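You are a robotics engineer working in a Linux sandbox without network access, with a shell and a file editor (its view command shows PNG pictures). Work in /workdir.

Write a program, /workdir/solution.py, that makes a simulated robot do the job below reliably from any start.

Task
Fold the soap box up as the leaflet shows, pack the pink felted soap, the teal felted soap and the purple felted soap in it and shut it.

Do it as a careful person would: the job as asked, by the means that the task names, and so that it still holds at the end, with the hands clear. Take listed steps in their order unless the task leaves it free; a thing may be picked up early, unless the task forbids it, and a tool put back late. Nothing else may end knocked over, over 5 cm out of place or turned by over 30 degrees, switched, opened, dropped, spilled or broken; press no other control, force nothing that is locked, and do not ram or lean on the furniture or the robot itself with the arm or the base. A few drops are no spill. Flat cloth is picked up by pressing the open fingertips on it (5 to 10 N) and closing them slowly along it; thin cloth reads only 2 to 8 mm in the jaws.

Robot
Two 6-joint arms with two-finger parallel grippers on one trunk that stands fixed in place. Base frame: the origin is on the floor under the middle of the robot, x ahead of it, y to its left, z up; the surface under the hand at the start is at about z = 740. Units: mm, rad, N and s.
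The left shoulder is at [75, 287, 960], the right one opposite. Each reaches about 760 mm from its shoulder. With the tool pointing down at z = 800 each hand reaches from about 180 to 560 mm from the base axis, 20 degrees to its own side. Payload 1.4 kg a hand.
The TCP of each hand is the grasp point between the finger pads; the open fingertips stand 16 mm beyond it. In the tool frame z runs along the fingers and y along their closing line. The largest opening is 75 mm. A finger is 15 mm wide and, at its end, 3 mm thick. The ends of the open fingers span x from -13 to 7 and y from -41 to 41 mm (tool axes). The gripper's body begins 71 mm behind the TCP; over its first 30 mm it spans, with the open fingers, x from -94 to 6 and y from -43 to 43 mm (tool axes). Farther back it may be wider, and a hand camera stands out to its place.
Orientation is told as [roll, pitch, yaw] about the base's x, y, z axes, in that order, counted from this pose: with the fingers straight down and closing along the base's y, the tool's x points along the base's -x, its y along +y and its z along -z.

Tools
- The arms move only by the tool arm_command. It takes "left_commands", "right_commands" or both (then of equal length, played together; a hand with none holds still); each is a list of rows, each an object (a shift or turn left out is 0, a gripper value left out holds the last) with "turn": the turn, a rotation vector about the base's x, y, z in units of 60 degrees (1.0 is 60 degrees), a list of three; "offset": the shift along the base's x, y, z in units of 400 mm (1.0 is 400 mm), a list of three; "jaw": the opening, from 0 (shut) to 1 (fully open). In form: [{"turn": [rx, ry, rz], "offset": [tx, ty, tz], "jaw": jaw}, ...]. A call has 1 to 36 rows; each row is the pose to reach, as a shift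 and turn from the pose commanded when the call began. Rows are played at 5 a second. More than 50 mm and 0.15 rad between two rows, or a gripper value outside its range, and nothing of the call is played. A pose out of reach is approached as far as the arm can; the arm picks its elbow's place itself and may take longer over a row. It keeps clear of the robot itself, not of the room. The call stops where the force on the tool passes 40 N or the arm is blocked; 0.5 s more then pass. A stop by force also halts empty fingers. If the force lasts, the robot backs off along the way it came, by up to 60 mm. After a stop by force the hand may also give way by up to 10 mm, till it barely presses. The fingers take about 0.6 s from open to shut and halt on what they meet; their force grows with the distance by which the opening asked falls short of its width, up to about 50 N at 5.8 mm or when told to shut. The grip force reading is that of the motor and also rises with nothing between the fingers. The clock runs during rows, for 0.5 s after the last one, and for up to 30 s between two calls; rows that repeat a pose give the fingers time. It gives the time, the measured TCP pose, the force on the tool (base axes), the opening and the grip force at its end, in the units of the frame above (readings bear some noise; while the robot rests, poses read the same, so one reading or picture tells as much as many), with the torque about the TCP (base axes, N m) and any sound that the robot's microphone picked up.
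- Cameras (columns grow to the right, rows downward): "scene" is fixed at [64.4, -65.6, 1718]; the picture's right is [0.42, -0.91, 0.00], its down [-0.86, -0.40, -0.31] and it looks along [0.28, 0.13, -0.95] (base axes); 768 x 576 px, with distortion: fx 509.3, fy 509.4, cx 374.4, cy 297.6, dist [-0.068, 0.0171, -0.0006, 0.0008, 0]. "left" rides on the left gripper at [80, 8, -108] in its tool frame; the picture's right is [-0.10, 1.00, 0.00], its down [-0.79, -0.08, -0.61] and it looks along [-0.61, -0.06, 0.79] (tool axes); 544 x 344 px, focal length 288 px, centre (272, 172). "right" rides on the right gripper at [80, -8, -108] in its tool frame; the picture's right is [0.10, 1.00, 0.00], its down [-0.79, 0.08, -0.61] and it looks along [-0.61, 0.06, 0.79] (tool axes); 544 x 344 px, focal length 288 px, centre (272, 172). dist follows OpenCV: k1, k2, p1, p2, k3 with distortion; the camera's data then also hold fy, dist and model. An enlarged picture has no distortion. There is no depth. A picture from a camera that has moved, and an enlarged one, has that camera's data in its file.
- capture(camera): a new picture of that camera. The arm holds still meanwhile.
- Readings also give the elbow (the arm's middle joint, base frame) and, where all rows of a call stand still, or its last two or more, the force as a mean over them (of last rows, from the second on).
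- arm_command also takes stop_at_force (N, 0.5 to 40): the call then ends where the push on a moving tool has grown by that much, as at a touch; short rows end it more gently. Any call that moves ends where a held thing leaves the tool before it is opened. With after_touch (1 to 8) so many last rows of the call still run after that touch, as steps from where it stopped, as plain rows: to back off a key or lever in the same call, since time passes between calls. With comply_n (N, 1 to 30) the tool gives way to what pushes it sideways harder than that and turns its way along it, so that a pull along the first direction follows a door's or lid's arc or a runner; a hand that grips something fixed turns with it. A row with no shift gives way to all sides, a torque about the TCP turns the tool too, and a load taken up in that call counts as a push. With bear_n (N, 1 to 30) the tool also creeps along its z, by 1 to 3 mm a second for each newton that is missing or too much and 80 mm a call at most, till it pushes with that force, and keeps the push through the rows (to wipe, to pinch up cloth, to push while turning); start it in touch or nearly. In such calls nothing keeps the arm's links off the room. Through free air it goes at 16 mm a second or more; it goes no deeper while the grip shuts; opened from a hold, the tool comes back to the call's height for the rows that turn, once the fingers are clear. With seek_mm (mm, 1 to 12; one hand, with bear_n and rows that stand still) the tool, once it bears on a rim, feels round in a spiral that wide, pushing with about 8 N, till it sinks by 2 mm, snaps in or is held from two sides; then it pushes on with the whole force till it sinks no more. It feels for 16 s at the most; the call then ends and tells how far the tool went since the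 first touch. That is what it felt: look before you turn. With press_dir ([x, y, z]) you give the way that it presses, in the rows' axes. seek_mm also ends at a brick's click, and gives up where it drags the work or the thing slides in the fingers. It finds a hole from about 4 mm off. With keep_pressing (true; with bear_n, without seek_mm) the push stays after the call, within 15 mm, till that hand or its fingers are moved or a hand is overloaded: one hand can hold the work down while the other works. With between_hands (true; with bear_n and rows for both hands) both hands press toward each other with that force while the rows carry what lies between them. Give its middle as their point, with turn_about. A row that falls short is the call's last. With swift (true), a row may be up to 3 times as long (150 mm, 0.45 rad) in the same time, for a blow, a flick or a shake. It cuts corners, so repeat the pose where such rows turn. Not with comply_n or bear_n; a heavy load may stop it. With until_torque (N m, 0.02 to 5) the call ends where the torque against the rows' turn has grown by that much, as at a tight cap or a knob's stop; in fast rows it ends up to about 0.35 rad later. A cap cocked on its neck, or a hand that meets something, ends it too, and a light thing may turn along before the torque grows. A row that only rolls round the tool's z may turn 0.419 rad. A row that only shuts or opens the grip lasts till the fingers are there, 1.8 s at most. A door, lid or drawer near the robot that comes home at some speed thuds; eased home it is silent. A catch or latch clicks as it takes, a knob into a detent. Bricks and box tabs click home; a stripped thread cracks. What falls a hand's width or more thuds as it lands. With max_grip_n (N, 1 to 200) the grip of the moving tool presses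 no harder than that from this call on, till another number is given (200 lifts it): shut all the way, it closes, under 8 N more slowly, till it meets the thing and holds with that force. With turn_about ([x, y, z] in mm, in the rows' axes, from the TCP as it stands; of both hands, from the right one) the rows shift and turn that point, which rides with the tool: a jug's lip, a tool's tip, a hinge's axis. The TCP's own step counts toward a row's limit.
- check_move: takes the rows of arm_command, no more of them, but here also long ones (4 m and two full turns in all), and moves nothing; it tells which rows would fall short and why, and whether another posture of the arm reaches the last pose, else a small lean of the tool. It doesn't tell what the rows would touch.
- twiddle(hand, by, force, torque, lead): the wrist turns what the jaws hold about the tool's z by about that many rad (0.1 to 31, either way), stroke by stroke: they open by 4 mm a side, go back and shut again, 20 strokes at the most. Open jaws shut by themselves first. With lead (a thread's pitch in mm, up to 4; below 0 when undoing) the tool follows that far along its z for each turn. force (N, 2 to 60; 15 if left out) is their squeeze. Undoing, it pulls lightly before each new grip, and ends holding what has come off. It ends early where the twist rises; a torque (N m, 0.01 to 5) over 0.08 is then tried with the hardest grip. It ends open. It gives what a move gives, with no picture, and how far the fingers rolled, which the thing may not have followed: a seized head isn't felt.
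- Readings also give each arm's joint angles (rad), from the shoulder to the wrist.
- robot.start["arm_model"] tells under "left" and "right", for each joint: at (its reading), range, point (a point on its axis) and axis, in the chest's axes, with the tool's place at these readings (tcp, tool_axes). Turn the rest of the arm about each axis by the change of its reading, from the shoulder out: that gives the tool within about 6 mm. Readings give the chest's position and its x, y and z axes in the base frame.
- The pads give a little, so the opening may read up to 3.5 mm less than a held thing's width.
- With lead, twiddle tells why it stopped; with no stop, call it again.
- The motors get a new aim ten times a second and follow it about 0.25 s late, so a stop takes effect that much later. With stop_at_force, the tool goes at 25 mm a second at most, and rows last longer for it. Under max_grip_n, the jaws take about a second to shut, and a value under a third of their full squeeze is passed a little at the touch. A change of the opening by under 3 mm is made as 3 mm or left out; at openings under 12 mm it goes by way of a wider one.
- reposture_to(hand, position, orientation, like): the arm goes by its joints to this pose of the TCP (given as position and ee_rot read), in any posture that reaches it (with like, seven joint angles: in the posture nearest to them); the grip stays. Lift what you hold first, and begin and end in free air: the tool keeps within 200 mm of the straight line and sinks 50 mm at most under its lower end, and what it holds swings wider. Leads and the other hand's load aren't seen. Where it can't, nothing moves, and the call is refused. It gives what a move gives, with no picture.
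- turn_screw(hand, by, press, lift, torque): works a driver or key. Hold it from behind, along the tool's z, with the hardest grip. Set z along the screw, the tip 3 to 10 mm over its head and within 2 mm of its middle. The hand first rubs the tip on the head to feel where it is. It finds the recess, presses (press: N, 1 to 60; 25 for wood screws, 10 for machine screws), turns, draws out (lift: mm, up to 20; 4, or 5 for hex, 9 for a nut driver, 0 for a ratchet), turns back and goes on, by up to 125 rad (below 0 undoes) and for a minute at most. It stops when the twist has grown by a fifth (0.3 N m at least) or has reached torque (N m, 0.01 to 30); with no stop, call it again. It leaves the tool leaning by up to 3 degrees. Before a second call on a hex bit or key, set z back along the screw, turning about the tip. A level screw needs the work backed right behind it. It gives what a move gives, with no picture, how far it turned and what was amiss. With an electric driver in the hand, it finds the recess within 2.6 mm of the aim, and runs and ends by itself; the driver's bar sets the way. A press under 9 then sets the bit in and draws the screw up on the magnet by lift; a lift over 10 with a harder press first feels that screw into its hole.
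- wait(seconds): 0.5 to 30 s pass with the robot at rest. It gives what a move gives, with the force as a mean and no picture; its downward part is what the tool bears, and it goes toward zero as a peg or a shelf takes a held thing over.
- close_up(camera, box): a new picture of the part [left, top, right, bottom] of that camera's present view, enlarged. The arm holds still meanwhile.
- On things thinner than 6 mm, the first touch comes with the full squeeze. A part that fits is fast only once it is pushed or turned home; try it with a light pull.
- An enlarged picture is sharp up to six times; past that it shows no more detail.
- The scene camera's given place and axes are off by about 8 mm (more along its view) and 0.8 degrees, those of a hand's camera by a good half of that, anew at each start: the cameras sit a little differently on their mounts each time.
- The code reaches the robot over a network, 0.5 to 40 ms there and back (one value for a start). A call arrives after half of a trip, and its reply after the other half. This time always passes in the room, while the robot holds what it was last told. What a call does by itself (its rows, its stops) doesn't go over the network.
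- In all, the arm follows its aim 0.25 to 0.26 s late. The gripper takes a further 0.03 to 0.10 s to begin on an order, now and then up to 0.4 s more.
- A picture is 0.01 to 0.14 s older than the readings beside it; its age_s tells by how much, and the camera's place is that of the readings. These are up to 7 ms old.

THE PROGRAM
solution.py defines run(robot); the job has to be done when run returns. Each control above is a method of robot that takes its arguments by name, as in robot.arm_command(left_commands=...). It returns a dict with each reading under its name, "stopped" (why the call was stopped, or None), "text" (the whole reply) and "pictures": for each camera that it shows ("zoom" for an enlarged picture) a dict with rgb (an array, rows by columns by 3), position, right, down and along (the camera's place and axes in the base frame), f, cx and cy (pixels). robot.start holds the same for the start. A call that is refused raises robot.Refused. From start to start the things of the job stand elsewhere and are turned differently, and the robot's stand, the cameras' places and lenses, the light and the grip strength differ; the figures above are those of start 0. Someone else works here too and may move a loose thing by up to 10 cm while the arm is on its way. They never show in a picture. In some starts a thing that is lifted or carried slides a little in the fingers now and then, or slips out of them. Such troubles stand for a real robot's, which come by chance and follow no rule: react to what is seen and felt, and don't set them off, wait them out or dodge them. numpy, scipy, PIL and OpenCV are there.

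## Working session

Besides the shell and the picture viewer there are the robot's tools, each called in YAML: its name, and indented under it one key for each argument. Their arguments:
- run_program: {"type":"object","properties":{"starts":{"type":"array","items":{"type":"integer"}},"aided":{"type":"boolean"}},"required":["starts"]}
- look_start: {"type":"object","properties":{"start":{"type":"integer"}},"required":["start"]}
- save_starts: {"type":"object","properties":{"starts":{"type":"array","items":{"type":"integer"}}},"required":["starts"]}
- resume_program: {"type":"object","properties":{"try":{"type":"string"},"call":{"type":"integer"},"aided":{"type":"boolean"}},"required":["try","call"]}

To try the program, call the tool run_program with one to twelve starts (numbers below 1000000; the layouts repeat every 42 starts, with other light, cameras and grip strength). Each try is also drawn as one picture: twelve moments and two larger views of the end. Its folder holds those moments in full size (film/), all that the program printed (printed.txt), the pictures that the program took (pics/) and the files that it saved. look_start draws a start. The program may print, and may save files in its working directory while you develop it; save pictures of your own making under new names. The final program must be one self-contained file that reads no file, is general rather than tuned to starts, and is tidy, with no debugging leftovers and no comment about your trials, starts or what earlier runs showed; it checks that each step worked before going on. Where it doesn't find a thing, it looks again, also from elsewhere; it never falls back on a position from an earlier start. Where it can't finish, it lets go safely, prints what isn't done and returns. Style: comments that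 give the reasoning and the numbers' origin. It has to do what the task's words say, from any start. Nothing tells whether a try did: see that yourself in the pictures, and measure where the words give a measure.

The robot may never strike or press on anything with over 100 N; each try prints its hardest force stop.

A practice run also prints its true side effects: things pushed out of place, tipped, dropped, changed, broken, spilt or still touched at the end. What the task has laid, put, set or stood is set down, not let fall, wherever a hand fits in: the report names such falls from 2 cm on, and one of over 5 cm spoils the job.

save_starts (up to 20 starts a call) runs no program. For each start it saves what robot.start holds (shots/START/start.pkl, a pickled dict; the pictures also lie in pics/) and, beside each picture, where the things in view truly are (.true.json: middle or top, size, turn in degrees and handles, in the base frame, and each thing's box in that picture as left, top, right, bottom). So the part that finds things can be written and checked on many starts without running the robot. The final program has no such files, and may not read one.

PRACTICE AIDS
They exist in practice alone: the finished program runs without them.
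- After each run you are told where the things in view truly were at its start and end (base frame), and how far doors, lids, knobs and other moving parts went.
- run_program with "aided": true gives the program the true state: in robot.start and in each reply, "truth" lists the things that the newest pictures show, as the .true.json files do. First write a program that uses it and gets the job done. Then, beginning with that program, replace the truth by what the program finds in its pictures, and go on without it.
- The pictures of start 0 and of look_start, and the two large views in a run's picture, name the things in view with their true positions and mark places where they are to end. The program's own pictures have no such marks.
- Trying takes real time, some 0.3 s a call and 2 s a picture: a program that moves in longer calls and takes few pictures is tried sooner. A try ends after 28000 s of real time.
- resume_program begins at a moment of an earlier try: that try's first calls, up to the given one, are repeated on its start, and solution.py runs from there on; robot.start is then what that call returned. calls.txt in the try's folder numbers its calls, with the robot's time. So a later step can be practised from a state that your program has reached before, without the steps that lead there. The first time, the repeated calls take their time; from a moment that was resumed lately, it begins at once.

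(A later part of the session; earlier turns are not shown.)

run_program:
  starts: [43,51,53,55,58,60,61,62,63,64,68,69]
  aided: true

```text
start 43: the program ran to its end; ended at 2304 s after 1232 calls; force stops 1, the hardest at 40 N; side effects: none; picture: runs/102_start43/film.png
truly, at the start (base frame, mm): soap box middle [519.0, 224.0, 741.0], turned 12.0 degrees; pink felted soap middle [481.0, -103.0, 755.0], turned -173.0 degrees; soap box inside top [518.0, 225.0, 743.0], turned 12.0 degrees; teal felted soap middle [492.0, -188.0, 755.0], turned -173.0 degrees; purple felted soap middle [503.0, -272.0, 755.0], turned -173.0 degrees; soap tray middle [492.0, -188.0, 746.0], turned -173.0 degrees; soap box left front ear middle [435.0, 90.0, 741.0], turned to -0.0 degrees (shut 90.0, open 0.0); soap box left side middle [411.0, 200.0, 741.0], turned to 0.0 degrees (shut 90.0, open 0.0); soap box left back ear middle [388.0, 307.0, 741.0], turned to 0.0 degrees (shut 90.0, open 0.0); soap box front wall middle [542.0, 116.0, 741.0], turned to -0.0 degrees (shut 90.0, open 0.0); soap box wall top middle [548.0, 90.0, 741.0], turned to -0.0 degrees (shut 90.0, open 0.0); soap box inner wall middle [554.0, 64.0, 741.0], turned to 0.0 degrees (shut 90.0, open 0.0); soap box back wall middle [495.0, 331.0, 741.0], turned to -0.0 degrees (shut 90.0, open 0.0); soap box left lid wing middle [374.0, 416.0, 741.0], turned to 0.0 degrees (shut 90.0, open 0.0); soap box right front ear middle [650.0, 137.0, 741.0], turned to -0.0 degrees (shut 90.0, open 0.0); soap box right side middle [626.0, 247.0, 741.0], turned to 0.0 degrees (shut 90.0, open 0.0)
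truly, at the end (base frame, mm): soap box middle [412.0, 118.0, 741.0], turned -2.0 degrees; soap box inside top [412.0, 119.0, 743.0], turned -2.0 degrees
truly, parts that move: soap box left front ear turns from 90 (shut) to 0 (open) degrees: -0 at the start, -10.4 to 144.7 on the way, 89.6 at the end; soap box left side turns from 90 (shut) to 0 (open) degrees: 0 at the start, 0 to 139.5 on the way, 89.5 at the end; soap box left back ear turns from 90 (shut) to 0 (open) degrees: 0 at the start, -10.4 to 166.4 on the way, 92.6 at the end; soap box front wall turns from 90 (shut) to 0 (open) degrees: -0 at the start, -0.1 to 91.1 on the way, 89.5 at the end; soap box wall top turns from 90 (shut) to 0 (open) degrees: -0 at the start, -0 to 79.8 on the way, 79 at the end; soap box inner wall turns from 90 (shut) to 0 (open) degrees: 0 at the start, 0 to 124.3 on the way, 100 at the end; soap box back wall turns from 90 (shut) to 0 (open) degrees: -0 at the start, -0.2 to 90.5 on the way, 87.8 at the end; soap box left lid wing turns from 90 (shut) to 0 (open) degrees: 0 at the start, 0 to 164 on the way, 97.2 at the end

start 51: the program ran to its end; ended at 3409 s after 1890 calls; force stops 1, the hardest at 40 N; side effects: none; picture: runs/102_start51/film.png
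truly, at the start (base frame, mm): soap box middle [351.0, 162.0, 741.0], turned -2.0 degrees; pink felted soap middle [365.0, -110.0, 755.0], turned -104.0 degrees; soap box inside top [351.0, 164.0, 743.0], turned -2.0 degrees; teal felted soap middle [448.0, -131.0, 755.0], turned -104.0 degrees; purple felted soap middle [530.0, -152.0, 755.0], turned -104.0 degrees; soap box back wall middle [354.0, 272.0, 741.0], turned to -0.0 degrees (shut 90.0, open 0.0); soap box left side middle [241.0, 166.0, 741.0], turned to 0.0 degrees (shut 90.0, open 0.0); soap box left back ear middle [244.0, 275.0, 741.0], turned to 0.0 degrees (shut 90.0, open 0.0); soap box right side middle [461.0, 159.0, 741.0], turned to 0.0 degrees (shut 90.0, open 0.0); soap box right back ear middle [464.0, 268.0, 741.0], turned to 0.0 degrees (shut 90.0, open 0.0); soap box front wall middle [347.0, 52.0, 741.0], turned to -0.0 degrees (shut 90.0, open 0.0); soap box lid middle [357.0, 377.0, 741.0], turned to 0.0 degrees (shut 90.0, open 0.0); soap box wall top middle [346.0, 25.0, 741.0], turned to -0.0 degrees (shut 90.0, open 0.0); soap box left front ear middle [237.0, 53.0, 741.0], turned to -0.0 degrees (shut 90.0, open 0.0); soap box right front ear middle [457.0, 46.0, 741.0], turned to -0.0 degrees (shut 90.0, open 0.0); soap box left lid wing middle [257.0, 383.0, 741.0], turned to 0.0 degrees (shut 90.0, open 0.0)
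truly, at the end (base frame, mm): soap box middle [378.0, 121.0, 741.0], turned 3.0 degrees; napkin basket middle [570.0, -460.0, 765.0], turned -90.0 degrees; soap box left back ear middle [314.0, 201.0, 765.0], turned to 90.8 degrees (shut 90.0, open 0.0)
truly, parts that move: soap box back wall turns from 90 (shut) to 0 (open) degrees: -0 at the start, -0.5 to 90.5 on the way, 87.5 at the end; soap box left side turns from 90 (shut) to 0 (open) degrees: 0 at the start, 0 to 146.6 on the way, 89.5 at the end; soap box left back ear turns from 90 (shut) to 0 (open) degrees: 0 at the start, -27.9 to 168.4 on the way, 90.8 at the end; soap box right side turns from 90 (shut) to 0 (open) degrees: 0 at the start, 0 to 139 on the way, 89.5 at the end; soap box right back ear turns from 90 (shut) to 0 (open) degrees: 0 at the start, -9.4 to 167.1 on the way, 90.9 at the end; soap box front wall turns from 90 (shut) to 0 (open) degrees: -0 at the start, -0.3 to 90.7 on the way, 89.4 at the end; soap box lid turns from 90 (shut) to 0 (open) degrees: 0 at the start, -2.4 to 93.7 on the way, 93.7 at the end; soap box wall top turns from 90 (shut) to 0 (open) degrees: -0 at the start, -2.2 to 90.1 on the way, 87.9 at the end

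start 53: the program ran to its end; ended at 2279 s after 1227 calls; force stops 0; side effects: none; picture: runs/102_start53/film.png
truly, at the start (base frame, mm): soap box middle [545.0, 94.0, 741.0], turned 29.0 degrees; pink felted soap middle [507.0, -360.0, 755.0], turned 11.0 degrees; soap box inside top [544.0, 96.0, 743.0], turned 29.0 degrees; teal felted soap middle [492.0, -277.0, 755.0], turned 11.0 degrees; purple felted soap middle [476.0, -193.0, 755.0], turned 11.0 degrees; soap box left back ear middle [396.0, 137.0, 741.0], turned to 0.0 degrees (shut 90.0, open 0.0); soap box left side middle [449.0, 41.0, 741.0], turned to 0.0 degrees (shut 90.0, open 0.0); soap box left lid wing middle [352.0, 237.0, 741.0], turned to 0.0 degrees (shut 90.0, open 0.0); soap box left front ear middle [503.0, -57.0, 741.0], turned to -0.0 degrees (shut 90.0, open 0.0); soap box back wall middle [492.0, 191.0, 741.0], turned to -0.0 degrees (shut 90.0, open 0.0); soap box lid middle [441.0, 283.0, 741.0], turned to 0.0 degrees (shut 90.0, open 0.0); soap tray middle [492.0, -277.0, 746.0], turned 11.0 degrees; soap box front wall middle [598.0, -2.0, 741.0], turned to -0.0 degrees (shut 90.0, open 0.0); soap box lid flap middle [393.0, 371.0, 741.0], turned to 0.0 degrees (shut 90.0, open 0.0); soap box wall top middle [611.0, -26.0, 741.0], turned to -0.0 degrees (shut 90.0, open 0.0)
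truly, at the end (base frame, mm): soap box middle [418.0, 136.0, 741.0], turned -3.0 degrees; soap box inside top [418.0, 137.0, 743.0], turned -3.0 degrees; purple felted soap middle [421.0, 178.0, 754.0], turned 176.0 degrees; soap box left back ear middle [363.0, 222.0, 765.0], turned to 89.5 degrees (shut 90.0, open 0.0); soap box back wall middle [423.0, 222.0, 765.0], turned to 89.1 degrees (shut 90.0, open 0.0); soap tray middle [492.0, -276.0, 746.0], turned 11.0 degrees; soap box left lid wing middle [339.0, 143.0, 768.0], turned to 99.4 degrees (shut 90.0, open 0.0); soap box left side middle [332.0, 141.0, 765.0], turned to 89.4 degrees (shut 90.0, open 0.0)
truly, parts that move: soap box left back ear turns from 90 (shut) to 0 (open) degrees: 0 at the start, -8.3 to 168.3 on the way, 89.5 at the end; soap box left side turns from 90 (shut) to 0 (open) degrees: 0 at the start, 0 to 138.5 on the way, 89.4 at the end; soap box left lid wing turns from 90 (shut) to 0 (open) degrees: 0 at the start, 0 to 167.2 on the way, 99.4 at the end; soap box left front ear turns from 90 (shut) to 0 (open) degrees: -0 at the start, -8.4 to 144.5 on the way, 89.6 at the end; soap box back wall turns from 90 (shut) to 0 (open) degrees: -0 at the start, -1 to 90.5 on the way, 89.1 at the end; soap box lid turns from 90 (shut) to 0 (open) degrees: 0 at the start, -2.5 to 92.8 on the way, 92.8 at the end; soap box front wall turns from 90 (shut) to 0 (open) degrees: -0 at the start, -0.1 to 92.4 on the way, 89.4 at the end; soap box lid flap turns from 90 (shut) to 0 (open) degrees: 0 at the start, 0 to 128.5 on the way, 87.3 at the end

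start 55: the program ran to its end; ended at 1934 s after 1032 calls; force stops 0; side effects: none; picture: runs/102_start55/film.png
truly, at the start (base frame, mm): soap box middle [419.0, 207.0, 741.0], turned 7.0 degrees; pink felted soap middle [362.0, -72.0, 755.0], turned -97.0 degrees; soap box inside top [419.0, 209.0, 743.0], turned 7.0 degrees; teal felted soap middle [446.0, -82.0, 755.0], turned -97.0 degrees; purple felted soap middle [531.0, -92.0, 755.0], turned -97.0 degrees; soap box left side middle [310.0, 193.0, 741.0], turned to 0.0 degrees (shut 90.0, open 0.0); soap box left back ear middle [296.0, 302.0, 741.0], turned to 0.0 degrees (shut 90.0, open 0.0); soap box back wall middle [405.0, 316.0, 741.0], turned to -0.0 degrees (shut 90.0, open 0.0); soap box left front ear middle [325.0, 81.0, 741.0], turned to -0.0 degrees (shut 90.0, open 0.0); soap box left lid wing middle [292.0, 411.0, 741.0], turned to 0.0 degrees (shut 90.0, open 0.0); soap box front wall middle [434.0, 98.0, 741.0], turned to -0.0 degrees (shut 90.0, open 0.0); soap box lid middle [392.0, 420.0, 741.0], turned to 0.0 degrees (shut 90.0, open 0.0); soap box wall top middle [437.0, 71.0, 741.0], turned to -0.0 degrees (shut 90.0, open 0.0); soap box right side middle [529.0, 221.0, 741.0], turned to 0.0 degrees (shut 90.0, open 0.0); soap box right back ear middle [515.0, 330.0, 741.0], turned to 0.0 degrees (shut 90.0, open 0.0); soap box inner wall middle [440.0, 45.0, 741.0], turned to 0.0 degrees (shut 90.0, open 0.0)
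truly, at the end (base frame, mm): soap box middle [374.0, 116.0, 741.0], turned -19.0 degrees; pink felted soap middle [388.0, 162.0, 754.0], turned -17.0 degrees; soap box inside top [374.0, 118.0, 743.0], turned -19.0 degrees; teal felted soap middle [400.0, 83.0, 754.0], turned -108.0 degrees; purple felted soap middle [331.0, 103.0, 754.0], turned -109.0 degrees; soap box left lid wing middle [327.0, 227.0, 858.0], turned to 94.2 degrees (shut 90.0, open 0.0); soap box lid flap middle [399.0, 191.0, 943.0], turned to 69.0 degrees (shut 90.0, open 0.0); soap box lid middle [409.0, 218.0, 857.0], turned to 49.4 degrees (shut 90.0, open 0.0); soap box left back ear middle [341.0, 209.0, 765.0], turned to 101.6 degrees (shut 90.0, open 0.0); soap box back wall middle [407.0, 213.0, 759.0], turned to 47.9 degrees (shut 90.0, open 0.0); soap box left side middle [292.0, 144.0, 765.0], turned to 88.9 degrees (shut 90.0, open 0.0); soap box right lid wing middle [481.0, 174.0, 858.0], turned to 89.2 degrees (shut 90.0, open 0.0)
truly, parts that move: soap box left side turns from 90 (shut) to 0 (open) degrees: 0 at the start, 0 to 142.6 on the way, 88.9 at the end; soap box left back ear turns from 90 (shut) to 0 (open) degrees: 0 at the start, -18.5 to 172 on the way, 101.6 at the end; soap box back wall turns from 90 (shut) to 0 (open) degrees: -0 at the start, -0.8 to 90.6 on the way, 47.9 at the end; soap box left front ear turns from 90 (shut) to 0 (open) degrees: -0 at the start, -18.5 to 136.5 on the way, 89.6 at the end; soap box left lid wing turns from 90 (shut) to 0 (open) degrees: 0 at the start, 0 to 160.5 on the way, 94.2 at the end; soap box front wall turns from 90 (shut) to 0 (open) degrees: -0 at the start, -0.1 to 92.4 on the way, 89.5 at the end; soap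 box lid turns from 90 (shut) to 0 (open) degrees: 0 at the start, -2.4 to 86.3 on the way, 49.4 at the end; soap box wall top turns from 90 (shut) to 0 (open) degrees: -0 at the start, -0 to 80.6 on the way, 78.7 at the end

start 58: the program ran to its end; ended at 2363 s after 1331 calls; force stops 0; side effects: none; picture: runs/102_start58/film.png
truly, at the start (base frame, mm): soap box middle [538.0, 225.0, 741.0], turned 16.0 degrees; pink felted soap middle [462.0, -111.0, 755.0], turned -96.0 degrees; soap box inside top [538.0, 227.0, 743.0], turned 16.0 degrees; teal felted soap middle [547.0, -120.0, 755.0], turned -96.0 degrees; purple felted soap middle [631.0, -129.0, 755.0], turned -96.0 degrees; soap box left side middle [432.0, 194.0, 741.0], turned to 0.0 degrees (shut 90.0, open 0.0); soap box left front ear middle [464.0, 86.0, 741.0], turned to -0.0 degrees (shut 90.0, open 0.0); soap box left back ear middle [402.0, 300.0, 741.0], turned to 0.0 degrees (shut 90.0, open 0.0); soap box front wall middle [569.0, 119.0, 741.0], turned to -0.0 degrees (shut 90.0, open 0.0); soap box wall top middle [576.0, 93.0, 741.0], turned to -0.0 degrees (shut 90.0, open 0.0); soap box back wall middle [508.0, 331.0, 741.0], turned to -0.0 degrees (shut 90.0, open 0.0); soap box left lid wing middle [381.0, 407.0, 741.0], turned to 0.0 degrees (shut 90.0, open 0.0); soap box inner wall middle [584.0, 68.0, 741.0], turned to 0.0 degrees (shut 90.0, open 0.0); soap box lid middle [478.0, 432.0, 741.0], turned to 0.0 degrees (shut 90.0, open 0.0); soap tray middle [547.0, -120.0, 746.0], turned -96.0 degrees; napkin basket middle [670.0, -410.0, 765.0], turned -90.0 degrees
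truly, at the end (base frame, mm): soap box middle [387.0, 126.0, 741.0], turned -3.0 degrees; pink felted soap middle [388.0, 164.0, 754.0], turned 179.0 degrees; soap box inside top [387.0, 127.0, 743.0], turned -3.0 degrees; teal felted soap middle [425.0, 95.0, 754.0], turned -93.0 degrees; soap box left back ear middle [330.0, 211.0, 765.0], turned to 91.6 degrees (shut 90.0, open 0.0); soap box back wall middle [391.0, 213.0, 765.0], turned to 88.9 degrees (shut 90.0, open 0.0); soap box left lid wing middle [306.0, 133.0, 767.0], turned to 92.9 degrees (shut 90.0, open 0.0); soap box left side middle [300.0, 130.0, 765.0], turned to 89.6 degrees (shut 90.0, open 0.0); soap box right back ear middle [451.0, 205.0, 765.0], turned to 91.6 degrees (shut 90.0, open 0.0)
truly, parts that move: soap box left side turns from 90 (shut) to 0 (open) degrees: 0 at the start, 0 to 138.5 on the way, 89.6 at the end; soap box left front ear turns from 90 (shut) to 0 (open) degrees: -0 at the start, -8.5 to 146.3 on the way, 89.6 at the end; soap box left back ear turns from 90 (shut) to 0 (open) degrees: 0 at the start, -8.4 to 168.6 on the way, 91.6 at the end; soap box front wall turns from 90 (shut) to 0 (open) degrees: -0 at the start, -0.8 to 92.3 on the way, 89.4 at the end; soap box wall top turns from 90 (shut) to 0 (open) degrees: -0 at the start, -0 to 84.8 on the way, 83.2 at the end; soap box back wall turns from 90 (shut) to 0 (open) degrees: -0 at the start, -1.2 to 90.7 on the way, 88.9 at the end; soap box left lid wing turns from 90 (shut) to 0 (open) degrees: 0 at the start, 0 to 156.7 on the way, 92.9 at the end; soap box inner wall turns from 90 (shut) to 0 (open) degrees: 0 at the start, -1.2 to 122.2 on the way, 95.9 at the end

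start 60: the program ran to its end; ended at 1069 s after 580 calls; force stops 2, the hardest at 40 N; side effects: none; picture: runs/102_start60/film.png
truly, at the start (base frame, mm): soap box middle [376.0, 223.0, 741.0], turned 6.0 degrees; pink felted soap middle [392.0, -99.0, 755.0], turned -94.0 degrees; soap box inside top [376.0, 225.0, 743.0], turned 6.0 degrees; teal felted soap middle [477.0, -104.0, 755.0], turned -94.0 degrees; purple felted soap middle [562.0, -109.0, 755.0], turned -94.0 degrees; soap box left side middle [266.0, 212.0, 741.0], turned to 0.0 degrees (shut 90.0, open 0.0); soap box back wall middle [365.0, 333.0, 741.0], turned to -0.0 degrees (shut 90.0, open 0.0); soap box left back ear middle [255.0, 321.0, 741.0], turned to 0.0 degrees (shut 90.0, open 0.0); leaflet middle [601.0, 267.0, 888.0], turned -90.0 degrees; soap box front wall middle [387.0, 113.0, 741.0], turned to -0.0 degrees (shut 90.0, open 0.0); soap box right side middle [486.0, 234.0, 741.0], turned to 0.0 degrees (shut 90.0, open 0.0); soap box left front ear middle [278.0, 100.0, 741.0], turned to -0.0 degrees (shut 90.0, open 0.0); napkin basket middle [520.0, -410.0, 765.0], turned -90.0 degrees; soap box wall top middle [390.0, 87.0, 741.0], turned to -0.0 degrees (shut 90.0, open 0.0); soap box right back ear middle [474.0, 343.0, 741.0], turned to 0.0 degrees (shut 90.0, open 0.0); soap box inner wall middle [393.0, 60.0, 741.0], turned to 0.0 degrees (shut 90.0, open 0.0)
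truly, at the end (base frame, mm): soap box middle [342.0, 184.0, 742.0], turned -13.0 degrees; pink felted soap middle [392.0, -99.0, 755.0], turned -94.0 degrees; soap box inside top [342.0, 186.0, 743.0], turned -13.0 degrees; teal felted soap middle [477.0, -104.0, 755.0], turned -94.0 degrees; purple felted soap middle [562.0, -109.0, 755.0], turned -94.0 degrees; napkin basket middle [520.0, -410.0, 765.0], turned -90.0 degrees
truly, parts that move: soap box left side turns from 90 (shut) to 0 (open) degrees: 0 at the start, 0 to 141.6 on the way, 84.3 at the end; soap box back wall turns from 90 (shut) to 0 (open) degrees: -0 at the start, -0.1 to 0.5 on the way, -0 at the end; soap box left back ear turns from 90 (shut) to 0 (open) degrees: 0 at the start, -14.8 to 0 on the way, -0 at the end; soap box front wall turns from 90 (shut) to 0 (open) degrees: -0 at the start, -0 to 0.9 on the way, 0 at the end; soap box right side turns from 90 (shut) to 0 (open) degrees: 0 at the start, 0 to 139.3 on the way, 82.7 at the end; soap box left front ear turns from 90 (shut) to 0 (open) degrees: -0 at the start, -14.8 to -0 on the way, -0.1 at the end; soap box wall top turns from 90 (shut) to 0 (open) degrees: -0 at the start, -0.1 to -0 on the way, -0 at the end; soap box right back ear turns from 90 (shut) to 0 (open) degrees: 0 at the start, -10 to 0.2 on the way, 0.2 at the end

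start 61: the program ran to its end; ended at 2164 s after 1149 calls; force stops 0; side effects: none; picture: runs/102_start61/film.png
truly, at the start (base frame, mm): soap box middle [413.0, 176.0, 741.0], turned -7.0 degrees; pink felted soap middle [439.0, -92.0, 755.0], turned 161.0 degrees; soap box inside top [413.0, 178.0, 743.0], turned -7.0 degrees; teal felted soap middle [411.0, -172.0, 755.0], turned 161.0 degrees; purple felted soap middle [383.0, -252.0, 755.0], turned 161.0 degrees; soap tray middle [411.0, -172.0, 746.0], turned 161.0 degrees; soap box left front ear middle [289.0, 79.0, 741.0], turned to -0.0 degrees (shut 90.0, open 0.0); soap box left side middle [304.0, 191.0, 741.0], turned to 0.0 degrees (shut 90.0, open 0.0); soap box front wall middle [399.0, 67.0, 741.0], turned to -0.0 degrees (shut 90.0, open 0.0); soap box wall top middle [395.0, 40.0, 741.0], turned to -0.0 degrees (shut 90.0, open 0.0); soap box inner wall middle [392.0, 14.0, 741.0], turned to 0.0 degrees (shut 90.0, open 0.0); soap box left back ear middle [318.0, 299.0, 741.0], turned to 0.0 degrees (shut 90.0, open 0.0); soap box right front ear middle [508.0, 51.0, 741.0], turned to -0.0 degrees (shut 90.0, open 0.0); soap box back wall middle [427.0, 286.0, 741.0], turned to -0.0 degrees (shut 90.0, open 0.0); soap box right side middle [522.0, 162.0, 741.0], turned to 0.0 degrees (shut 90.0, open 0.0); soap box right back ear middle [536.0, 271.0, 741.0], turned to 0.0 degrees (shut 90.0, open 0.0)
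truly, at the end (base frame, mm): soap box middle [294.0, 120.0, 741.0], turned -40.0 degrees; pink felted soap middle [256.0, 119.0, 754.0], turned -127.0 degrees; soap box inside top [295.0, 122.0, 743.0], turned -40.0 degrees; teal felted soap middle [318.0, 72.0, 754.0], turned 53.0 degrees; purple felted soap middle [326.0, 151.0, 754.0], turned 137.0 degrees; soap box left lid wing middle [295.0, 247.0, 857.0], turned to 96.0 degrees (shut 90.0, open 0.0); soap box lid flap middle [354.0, 193.0, 942.0], turned to 66.7 degrees (shut 90.0, open 0.0); soap box left back ear middle [299.0, 221.0, 765.0], turned to 95.1 degrees (shut 90.0, open 0.0); soap box lid middle [368.0, 210.0, 855.0], turned to 51.0 degrees (shut 90.0, open 0.0); soap box left side middle [227.0, 176.0, 765.0], turned to 89.1 degrees (shut 90.0, open 0.0); soap tray middle [409.0, -175.0, 746.0], turned 162.0 degrees
truly, parts that move: soap box left front ear turns from 90 (shut) to 0 (open) degrees: -0 at the start, -36 to 147.7 on the way, 89.6 at the end; soap box left side turns from 90 (shut) to 0 (open) degrees: 0 at the start, 0 to 148.5 on the way, 89.1 at the end; soap box front wall turns from 90 (shut) to 0 (open) degrees: -0 at the start, -0.7 to 90.6 on the way, 89.4 at the end; soap box wall top turns from 90 (shut) to 0 (open) degrees: -0 at the start, -1.1 to 89.8 on the way, 87.8 at the end; soap box inner wall turns from 90 (shut) to 0 (open) degrees: 0 at the start, 0 to 126 on the way, 91.3 at the end; soap box left back ear turns from 90 (shut) to 0 (open) degrees: 0 at the start, -35.9 to 161.5 on the way, 95.1 at the end; soap box right front ear turns from 90 (shut) to 0 (open) degrees: -0 at the start, -7.8 to 138.2 on the way, 89.6 at the end; soap box back wall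 turns from 90 (shut) to 0 (open) degrees: -0 at the start, -0.6 to 90.6 on the way, 42.3 at the end

start 62: the program ran to its end; ended at 1847 s after 994 calls; force stops 1, the hardest at 60 N; side effects: none; picture: runs/102_start62/film.png
truly, at the start (base frame, mm): soap box middle [387.0, 31.0, 741.0], turned 33.0 degrees; pink felted soap middle [250.0, -245.0, 755.0], turned -95.0 degrees; soap box inside top [386.0, 32.0, 743.0], turned 33.0 degrees; teal felted soap middle [335.0, -253.0, 755.0], turned -95.0 degrees; purple felted soap middle [419.0, -260.0, 755.0], turned -95.0 degrees; soap box left side middle [295.0, -29.0, 741.0], turned to 0.0 degrees (shut 90.0, open 0.0); soap box left back ear middle [235.0, 62.0, 741.0], turned to 0.0 degrees (shut 90.0, open 0.0); soap tray middle [335.0, -253.0, 746.0], turned -95.0 degrees; soap box back wall middle [327.0, 123.0, 741.0], turned to -0.0 degrees (shut 90.0, open 0.0); soap box left front ear middle [357.0, -123.0, 741.0], turned to -0.0 degrees (shut 90.0, open 0.0); soap box left lid wing middle [184.0, 159.0, 741.0], turned to 0.0 degrees (shut 90.0, open 0.0); soap box front wall middle [448.0, -61.0, 741.0], turned to -0.0 degrees (shut 90.0, open 0.0); soap box lid middle [269.0, 211.0, 741.0], turned to -0.0 degrees (shut 90.0, open 0.0); soap box wall top middle [462.0, -84.0, 741.0], turned to -0.0 degrees (shut 90.0, open 0.0); soap box right side middle [479.0, 91.0, 741.0], turned to 0.0 degrees (shut 90.0, open 0.0); soap box right back ear middle [419.0, 183.0, 741.0], turned to 0.0 degrees (shut 90.0, open 0.0)
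truly, at the end (base frame, mm): soap box middle [395.0, 134.0, 741.0], turned -4.0 degrees; soap box inside top [395.0, 135.0, 743.0], turned -4.0 degrees; soap tray middle [335.0, -252.0, 746.0], turned -95.0 degrees; soap box left back ear middle [341.0, 221.0, 765.0], turned to 91.1 degrees (shut 90.0, open 0.0); soap box back wall middle [402.0, 220.0, 765.0], turned to 89.0 degrees (shut 90.0, open 0.0); soap box left lid wing middle [316.0, 143.0, 767.0], turned to 95.8 degrees (shut 90.0, open 0.0); soap box left side middle [309.0, 140.0, 765.0], turned to 89.5 degrees (shut 90.0, open 0.0); soap box right back ear middle [462.0, 212.0, 765.0], turned to 91.2 degrees (shut 90.0, open 0.0)
truly, parts that move: soap box left side turns from 90 (shut) to 0 (open) degrees: 0 at the start, 0 to 139 on the way, 89.5 at the end; soap box left back ear turns from 90 (shut) to 0 (open) degrees: 0 at the start, -9.3 to 162.7 on the way, 91.1 at the end; soap box back wall turns from 90 (shut) to 0 (open) degrees: -0 at the start, -1.2 to 90.7 on the way, 89 at the end; soap box left front ear turns from 90 (shut) to 0 (open) degrees: -0 at the start, -9.4 to 142.4 on the way, 89.6 at the end; soap box left lid wing turns from 90 (shut) to 0 (open) degrees: 0 at the start, 0 to 161.1 on the way, 95.8 at the end; soap box front wall turns from 90 (shut) to 0 (open) degrees: -0 at the start, -0.1 to 91.4 on the way, 89.4 at the end; soap box lid turns from 90 (shut) to 0 (open) degrees: -0 at the start, -2.5 to 93.3 on the way, 93.3 at the end; soap box wall top turns from 90 (shut) to 0 (open) degrees: -0 at the start, -0.7 to 91.5 on the way, 90 at the end

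start 63: the program ran to its end; ended at 2039 s after 1068 calls; force stops 0; side effects: none; picture: runs/102_start63/film.png
truly, at the start (base frame, mm): soap box middle [307.0, 229.0, 741.0], turned -4.0 degrees; pink felted soap middle [302.0, -86.0, 755.0], turned -172.0 degrees; soap box inside top [307.0, 231.0, 743.0], turned -4.0 degrees; teal felted soap middle [314.0, -170.0, 755.0], turned -172.0 degrees; purple felted soap middle [325.0, -254.0, 755.0], turned -172.0 degrees; soap box right side middle [417.0, 222.0, 741.0], turned to 0.0 degrees (shut 90.0, open 0.0); soap box front wall middle [300.0, 119.0, 741.0], turned to -0.0 degrees (shut 90.0, open 0.0); soap box wall top middle [298.0, 92.0, 741.0], turned to -0.0 degrees (shut 90.0, open 0.0); soap box right front ear middle [410.0, 110.0, 741.0], turned to -0.0 degrees (shut 90.0, open 0.0); soap box back wall middle [314.0, 339.0, 741.0], turned to -0.0 degrees (shut 90.0, open 0.0); soap box inner wall middle [297.0, 66.0, 741.0], turned to 0.0 degrees (shut 90.0, open 0.0); soap box left side middle [197.0, 236.0, 741.0], turned to -0.0 degrees (shut 90.0, open 0.0); soap box right back ear middle [424.0, 332.0, 741.0], turned to 0.0 degrees (shut 90.0, open 0.0); soap tray middle [314.0, -170.0, 746.0], turned -172.0 degrees; soap box left front ear middle [190.0, 124.0, 741.0], turned to -0.0 degrees (shut 90.0, open 0.0); soap box left back ear middle [204.0, 345.0, 741.0], turned to 0.0 degrees (shut 90.0, open 0.0)
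truly, at the end (base frame, mm): soap box middle [371.0, 122.0, 741.0], turned -3.0 degrees; pink felted soap middle [337.0, 95.0, 754.0], turned -93.0 degrees; soap box inside top [371.0, 124.0, 743.0], turned -3.0 degrees; teal felted soap middle [405.0, 91.0, 754.0], turned -93.0 degrees; purple felted soap middle [371.0, 161.0, 754.0], turned -180.0 degrees; soap tray middle [314.0, -170.0, 746.0], turned -172.0 degrees; napkin basket middle [570.0, -410.0, 765.0], turned -90.0 degrees
truly, parts that move: soap box right side turns from 90 (shut) to 0 (open) degrees: 0 at the start, 0 to 139.5 on the way, 89.6 at the end; soap box front wall turns from 90 (shut) to 0 (open) degrees: -0 at the start, -0.1 to 90.9 on the way, 89.5 at the end; soap box wall top turns from 90 (shut) to 0 (open) degrees: -0 at the start, -0 to 81 on the way, 79 at the end; soap box right front ear turns from 90 (shut) to 0 (open) degrees: -0 at the start, -10.6 to 140.4 on the way, 89.6 at the end; soap box back wall turns from 90 (shut) to 0 (open) degrees: -0 at the start, -1.1 to 90.7 on the way, 87.8 at the end; soap box inner wall turns from 90 (shut) to 0 (open) degrees: 0 at the start, -1.3 to 125.1 on the way, 99.9 at the end; soap box left side turns from 90 (shut) to 0 (open) degrees: -0 at the start, -0 to 146.7 on the way, 89.6 at the end; soap box right back ear turns from 90 (shut) to 0 (open) degrees: 0 at the start, -10.5 to 165.2 on the way, 92.6 at the end

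start 64: the program ran to its end; ended at 1950 s after 1061 calls; force stops 0; side effects: none; picture: runs/102_start64/film.png
truly, at the start (base frame, mm): soap box middle [472.0, 132.0, 741.0], turned 21.0 degrees; pink felted soap middle [437.0, -185.0, 755.0], turned 161.0 degrees; soap box inside top [471.0, 133.0, 743.0], turned 21.0 degrees; teal felted soap middle [409.0, -266.0, 755.0], turned 161.0 degrees; purple felted soap middle [382.0, -346.0, 755.0], turned 161.0 degrees; soap box left side middle [369.0, 92.0, 741.0], turned to 0.0 degrees (shut 90.0, open 0.0); soap box left front ear middle [409.0, -13.0, 741.0], turned to -0.0 degrees (shut 90.0, open 0.0); soap box left back ear middle [330.0, 195.0, 741.0], turned to 0.0 degrees (shut 90.0, open 0.0); soap tray middle [409.0, -266.0, 746.0], turned 161.0 degrees; soap box front wall middle [511.0, 28.0, 741.0], turned to -0.0 degrees (shut 90.0, open 0.0); soap box wall top middle [520.0, 3.0, 741.0], turned to -0.0 degrees (shut 90.0, open 0.0); soap box inner wall middle [530.0, -22.0, 741.0], turned to 0.0 degrees (shut 90.0, open 0.0); soap box back wall middle [433.0, 235.0, 741.0], turned to -0.0 degrees (shut 90.0, open 0.0); soap box left lid wing middle [301.0, 300.0, 741.0], turned to 0.0 degrees (shut 90.0, open 0.0); soap box lid middle [395.0, 333.0, 741.0], turned to 0.0 degrees (shut 90.0, open 0.0); soap box right side middle [575.0, 171.0, 741.0], turned to 0.0 degrees (shut 90.0, open 0.0)
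truly, at the end (base frame, mm): soap box middle [379.0, 119.0, 741.0], turned -7.0 degrees; soap box inside top [379.0, 121.0, 743.0], turned -7.0 degrees; purple felted soap middle [384.0, 158.0, 754.0], turned -7.0 degrees; soap tray middle [409.0, -266.0, 746.0], turned 161.0 degrees
truly, parts that move: soap box left side turns from 90 (shut) to 0 (open) degrees: 0 at the start, 0 to 139.4 on the way, 89.5 at the end; soap box left front ear turns from 90 (shut) to 0 (open) degrees: -0 at the start, -10.3 to 147 on the way, 89.6 at the end; soap box left back ear turns from 90 (shut) to 0 (open) degrees: 0 at the start, -10.2 to 165.8 on the way, 90.9 at the end; soap box front wall turns from 90 (shut) to 0 (open) degrees: -0 at the start, -0.1 to 90.8 on the way, 89.4 at the end; soap box wall top turns from 90 (shut) to 0 (open) degrees: -0 at the start, -0 to 90.7 on the way, 89.1 at the end; soap box inner wall turns from 90 (shut) to 0 (open) degrees: 0 at the start, 0 to 123.2 on the way, 90.1 at the end; soap box back wall turns from 90 (shut) to 0 (open) degrees: -0 at the start, -0.9 to 90.7 on the way, 87.6 at the end; soap box left lid wing turns from 90 (shut) to 0 (open) degrees: 0 at the start, 0 to 151.5 on the way, 89.9 at the end

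start 68: the program ran to its end; ended at 2194 s after 1188 calls; force stops 1, the hardest at 40 N; side effects: none; picture: runs/102_start68/film.png
truly, at the start (base frame, mm): soap box middle [325.0, 199.0, 741.0], turned -13.0 degrees; pink felted soap middle [384.0, -164.0, 755.0], turned -85.0 degrees; soap box inside top [326.0, 201.0, 743.0], turned -13.0 degrees; teal felted soap middle [468.0, -157.0, 755.0], turned -85.0 degrees; purple felted soap middle [553.0, -149.0, 755.0], turned -85.0 degrees; soap box right side middle [433.0, 174.0, 741.0], turned to 0.0 degrees (shut 90.0, open 0.0); soap box back wall middle [350.0, 306.0, 741.0], turned to -0.0 degrees (shut 90.0, open 0.0); soap box right back ear middle [457.0, 281.0, 741.0], turned to 0.0 degrees (shut 90.0, open 0.0); soap box front wall middle [301.0, 91.0, 741.0], turned to -0.0 degrees (shut 90.0, open 0.0); soap box left side middle [218.0, 223.0, 741.0], turned to 0.0 degrees (shut 90.0, open 0.0); soap box left back ear middle [243.0, 330.0, 741.0], turned to 0.0 degrees (shut 90.0, open 0.0); soap box right front ear middle [408.0, 65.0, 741.0], turned to -0.0 degrees (shut 90.0, open 0.0); soap box wall top middle [295.0, 65.0, 741.0], turned to -0.0 degrees (shut 90.0, open 0.0); soap box lid middle [373.0, 409.0, 741.0], turned to 0.0 degrees (shut 90.0, open 0.0); soap box inner wall middle [289.0, 39.0, 741.0], turned to 0.0 degrees (shut 90.0, open 0.0); soap box right lid wing middle [472.0, 390.0, 741.0], turned to 0.0 degrees (shut 90.0, open 0.0)
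truly, at the end (base frame, mm): soap box middle [370.0, 118.0, 741.0], turned 7.0 degrees; soap box inside top [370.0, 120.0, 743.0], turned 7.0 degrees; soap box left back ear middle [301.0, 191.0, 765.0], turned to 95.8 degrees (shut 90.0, open 0.0); soap box back wall middle [360.0, 205.0, 765.0], turned to 88.1 degrees (shut 90.0, open 0.0); soap box right back ear middle [420.0, 205.0, 765.0], turned to 95.7 degrees (shut 90.0, open 0.0); soap box left lid wing middle [289.0, 112.0, 770.0], turned to 94.6 degrees (shut 90.0, open 0.0); soap box lid middle [369.0, 125.0, 788.0], turned to 92.3 degrees (shut 90.0, open 0.0); soap box left side middle [284.0, 108.0, 765.0], turned to 89.7 degrees (shut 90.0, open 0.0); napkin basket middle [570.0, -410.0, 765.0], turned -90.0 degrees
truly, parts that move: soap box right side turns from 90 (shut) to 0 (open) degrees: 0 at the start, 0 to 140.5 on the way, 89.7 at the end; soap box back wall turns from 90 (shut) to 0 (open) degrees: -0 at the start, -0.3 to 90.8 on the way, 88.1 at the end; soap box right back ear turns from 90 (shut) to 0 (open) degrees: 0 at the start, -12.7 to 166.1 on the way, 95.7 at the end; soap box front wall turns from 90 (shut) to 0 (open) degrees: -0 at the start, -0.1 to 90.8 on the way, 89.5 at the end; soap box left side turns from 90 (shut) to 0 (open) degrees: 0 at the start, 0 to 142.1 on the way, 89.7 at the end; soap box left back ear turns from 90 (shut) to 0 (open) degrees: 0 at the start, -17.1 to 166 on the way, 95.8 at the end; soap box right front ear turns from 90 (shut) to 0 (open) degrees: -0 at the start, -12.7 to 139.1 on the way, 89.6 at the end; soap box wall top turns from 90 (shut) to 0 (open) degrees: -0 at the start, -3 to 80.7 on the way, 80.4 at the end

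start 69: the program ran to its end; ended at 1895 s after 1002 calls; force stops 0; side effects: none; picture: runs/102_start69/film.png
truly, at the start (base frame, mm): soap box middle [475.0, 64.0, 741.0], turned 13.0 degrees; pink felted soap middle [642.0, -252.0, 755.0], turned 89.0 degrees; soap box inside top [475.0, 66.0, 743.0], turned 13.0 degrees; teal felted soap middle [557.0, -249.0, 755.0], turned 89.0 degrees; purple felted soap middle [472.0, -247.0, 755.0], turned 89.0 degrees; soap box left side middle [368.0, 40.0, 741.0], turned to 0.0 degrees (shut 90.0, open 0.0); soap box left front ear middle [392.0, -69.0, 741.0], turned to -0.0 degrees (shut 90.0, open 0.0); soap box left back ear middle [344.0, 147.0, 741.0], turned to 0.0 degrees (shut 90.0, open 0.0); soap tray middle [557.0, -249.0, 746.0], turned 89.0 degrees; soap box inner wall middle [511.0, -95.0, 741.0], turned to 0.0 degrees (shut 90.0, open 0.0); soap box wall top middle [505.0, -69.0, 741.0], turned to -0.0 degrees (shut 90.0, open 0.0); soap box left lid wing middle [330.0, 256.0, 741.0], turned to 0.0 degrees (shut 90.0, open 0.0); soap box front wall middle [499.0, -43.0, 741.0], turned to -0.0 degrees (shut 90.0, open 0.0); soap box back wall middle [451.0, 172.0, 741.0], turned to -0.0 degrees (shut 90.0, open 0.0); soap box lid middle [428.0, 274.0, 741.0], turned to -0.0 degrees (shut 90.0, open 0.0); soap box right side middle [583.0, 88.0, 741.0], turned to 0.0 degrees (shut 90.0, open 0.0)
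truly, at the end (base frame, mm): soap box middle [416.0, 129.0, 741.0], turned -1.0 degrees; soap box inside top [416.0, 130.0, 743.0], turned -1.0 degrees; soap box left back ear middle [358.0, 212.0, 765.0], turned to 92.3 degrees (shut 90.0, open 0.0); soap box back wall middle [418.0, 216.0, 765.0], turned to 88.4 degrees (shut 90.0, open 0.0); soap box left lid wing middle [335.0, 134.0, 768.0], turned to 92.4 degrees (shut 90.0, open 0.0); soap box left side middle [330.0, 131.0, 765.0], turned to 89.5 degrees (shut 90.0, open 0.0)
truly, parts that move: soap box left side turns from 90 (shut) to 0 (open) degrees: 0 at the start, 0 to 139.4 on the way, 89.5 at the end; soap box left front ear turns from 90 (shut) to 0 (open) degrees: -0 at the start, -10.3 to 142.6 on the way, 89.6 at the end; soap box left back ear turns from 90 (shut) to 0 (open) degrees: 0 at the start, -10.2 to 164.3 on the way, 92.3 at the end; soap box inner wall turns from 90 (shut) to 0 (open) degrees: 0 at the start, 0 to 124.7 on the way, 100.7 at the end; soap box wall top turns from 90 (shut) to 0 (open) degrees: -0 at the start, -0 to 80.2 on the way, 78.3 at the end; soap box left lid wing turns from 90 (shut) to 0 (open) degrees: 0 at the start, 0 to 156 on the way, 92.4 at the end; soap box front wall turns from 90 (shut) to 0 (open) degrees: -0 at the start, -0.1 to 91.4 on the way, 89.5 at the end; soap box back wall turns from 90 (shut) to 0 (open) degrees: -0 at the start, -1.2 to 90.7 on the way, 88.4 at the end
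```

```bash
cd /workdir; for s in 43 51 53 55 58 60 61 62 63 64 68 69; do echo "== $s"; grep -E "MISHAP|GIVEUP|CRASH|DONE|^print|END" runs/102_start$s/log.txt | cut -c1-220; done; wc -l src/*
```

```text
== 43
MISHAP 85 a move was cut short
print 13.5 [ 11.8 -18.5]
print 49.5 [ -2.5 -56.2]
1232 END (412 118 -2) 
DONE t 2304.4
== 51
MISHAP 263 a move was cut short
MISHAP 592 the fingers have missed the card
MISHAP 684 the fingers have missed the card
MISHAP 1095 the near wing panel does not stay up
MISHAP 1230 the near wing panel does not stay up
MISHAP 1367 the near wing panel does not stay up
MISHAP 1508 the near wing panel does not stay up
print 14.7 [13.7 -5.7]
print 49.6 [ -3.7 -57.9]
1890 END (378 121 3) 
DONE t 3408.6
== 53
print 13.7 [ 13.6 -22.1]
print 49.7 [ -3.5 -55.3]
1227 END (418 136 -3) 
DONE t 2278.9
== 55
MISHAP 566 a move was cut short
MISHAP 614 a hand does not get to its place
print 14.1 [ 12.2 -48. ]
print 13.7 [ 12.6 -46. ]
MISHAP 996 the box is not as expected
MISHAP 1007 the box is not as expected
print 13.9 [-23.2 -44. ]
MISHAP 1017 the box is not as expected
MISHAP 1028 the box is not as expected
MISHAP 1031 the box is not as expected
GIVEUP the box is not as expected
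== 58
MISHAP 603 the top panel does not come off the table
print 13.8 [ 15.8 -34.2]
print 49.4 [  2.8 -54.9]
1331 END (387 126 -3) 
DONE t 2363.1
== 60
MISHAP 131 a move was cut short
MISHAP 148 a move was cut short
MISHAP 323 the far panel does not come off the table
MISHAP 493 a move was cut short
MISHAP 505 a move was cut short
MISHAP 526 a move was cut short
MISHAP 551 a move was cut short
MISHAP 572 a move was cut short
GIVEUP a move was cut short
== 61
MISHAP 559 a move was cut short
print 14.4 [ 11.6 -38.9]
print 47.1 [ 8.2 86.5]
MISHAP 1074 the box is not as expected
print 76.5 [ 8.6 50.2]
MISHAP 1090 the box is not as expected
print 34.6 [11.  71.8]
MISHAP 1107 the box is not as expected
print 57.7 [ 9.9 54.2]
MISHAP 1123 the box is not as expected
print 47.2 [10.6 68.6]
MISHAP 1140 the box is not as expected
GIVEUP the box is not as expected
== 62
print 14.2 [-27.3 -22.2]
print 49.5 [ -3.9 -54.4]
994 END (395 134 -4) 
DONE t 1847.1
== 63
MISHAP 12 a move was cut short
MISHAP 25 a move was cut short
print 14.1 [-33.5 -12.4]
print 50.4 [ -1.5 -59.1]
1067 END (371 122 -3) 
DONE t 2039.3
== 64
print 13.3 [ 12.3 -17.6]
print 49.5 [ -2.2 -55.7]
1061 END (379 119 -7) 
DONE t 1950.1
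== 68
MISHAP 244 a move was cut short
MISHAP 687 a hand does not get to its place
print 14.1 [ 11.8 -48. ]
print 48.9 [ -3.2 -54. ]
1188 END (370 118 7) back=88 FBE=96 NBE=96
DONE t 2193.8
== 69
print 13.7 [ -5.  -45.1]
print 49.5 [ -3.7 -54.1]
1002 END (416 129 -1) near=90 back=88
DONE t 1894.8
   259 src/a_geom.py
   466 src/b_see.py
   149 src/c_find.py
   391 src/d_move.py
   202 src/e_plan.py
   686 src/f_fold.py
   381 src/g_pack.py
   146 src/h_run.py
  2680 total
```

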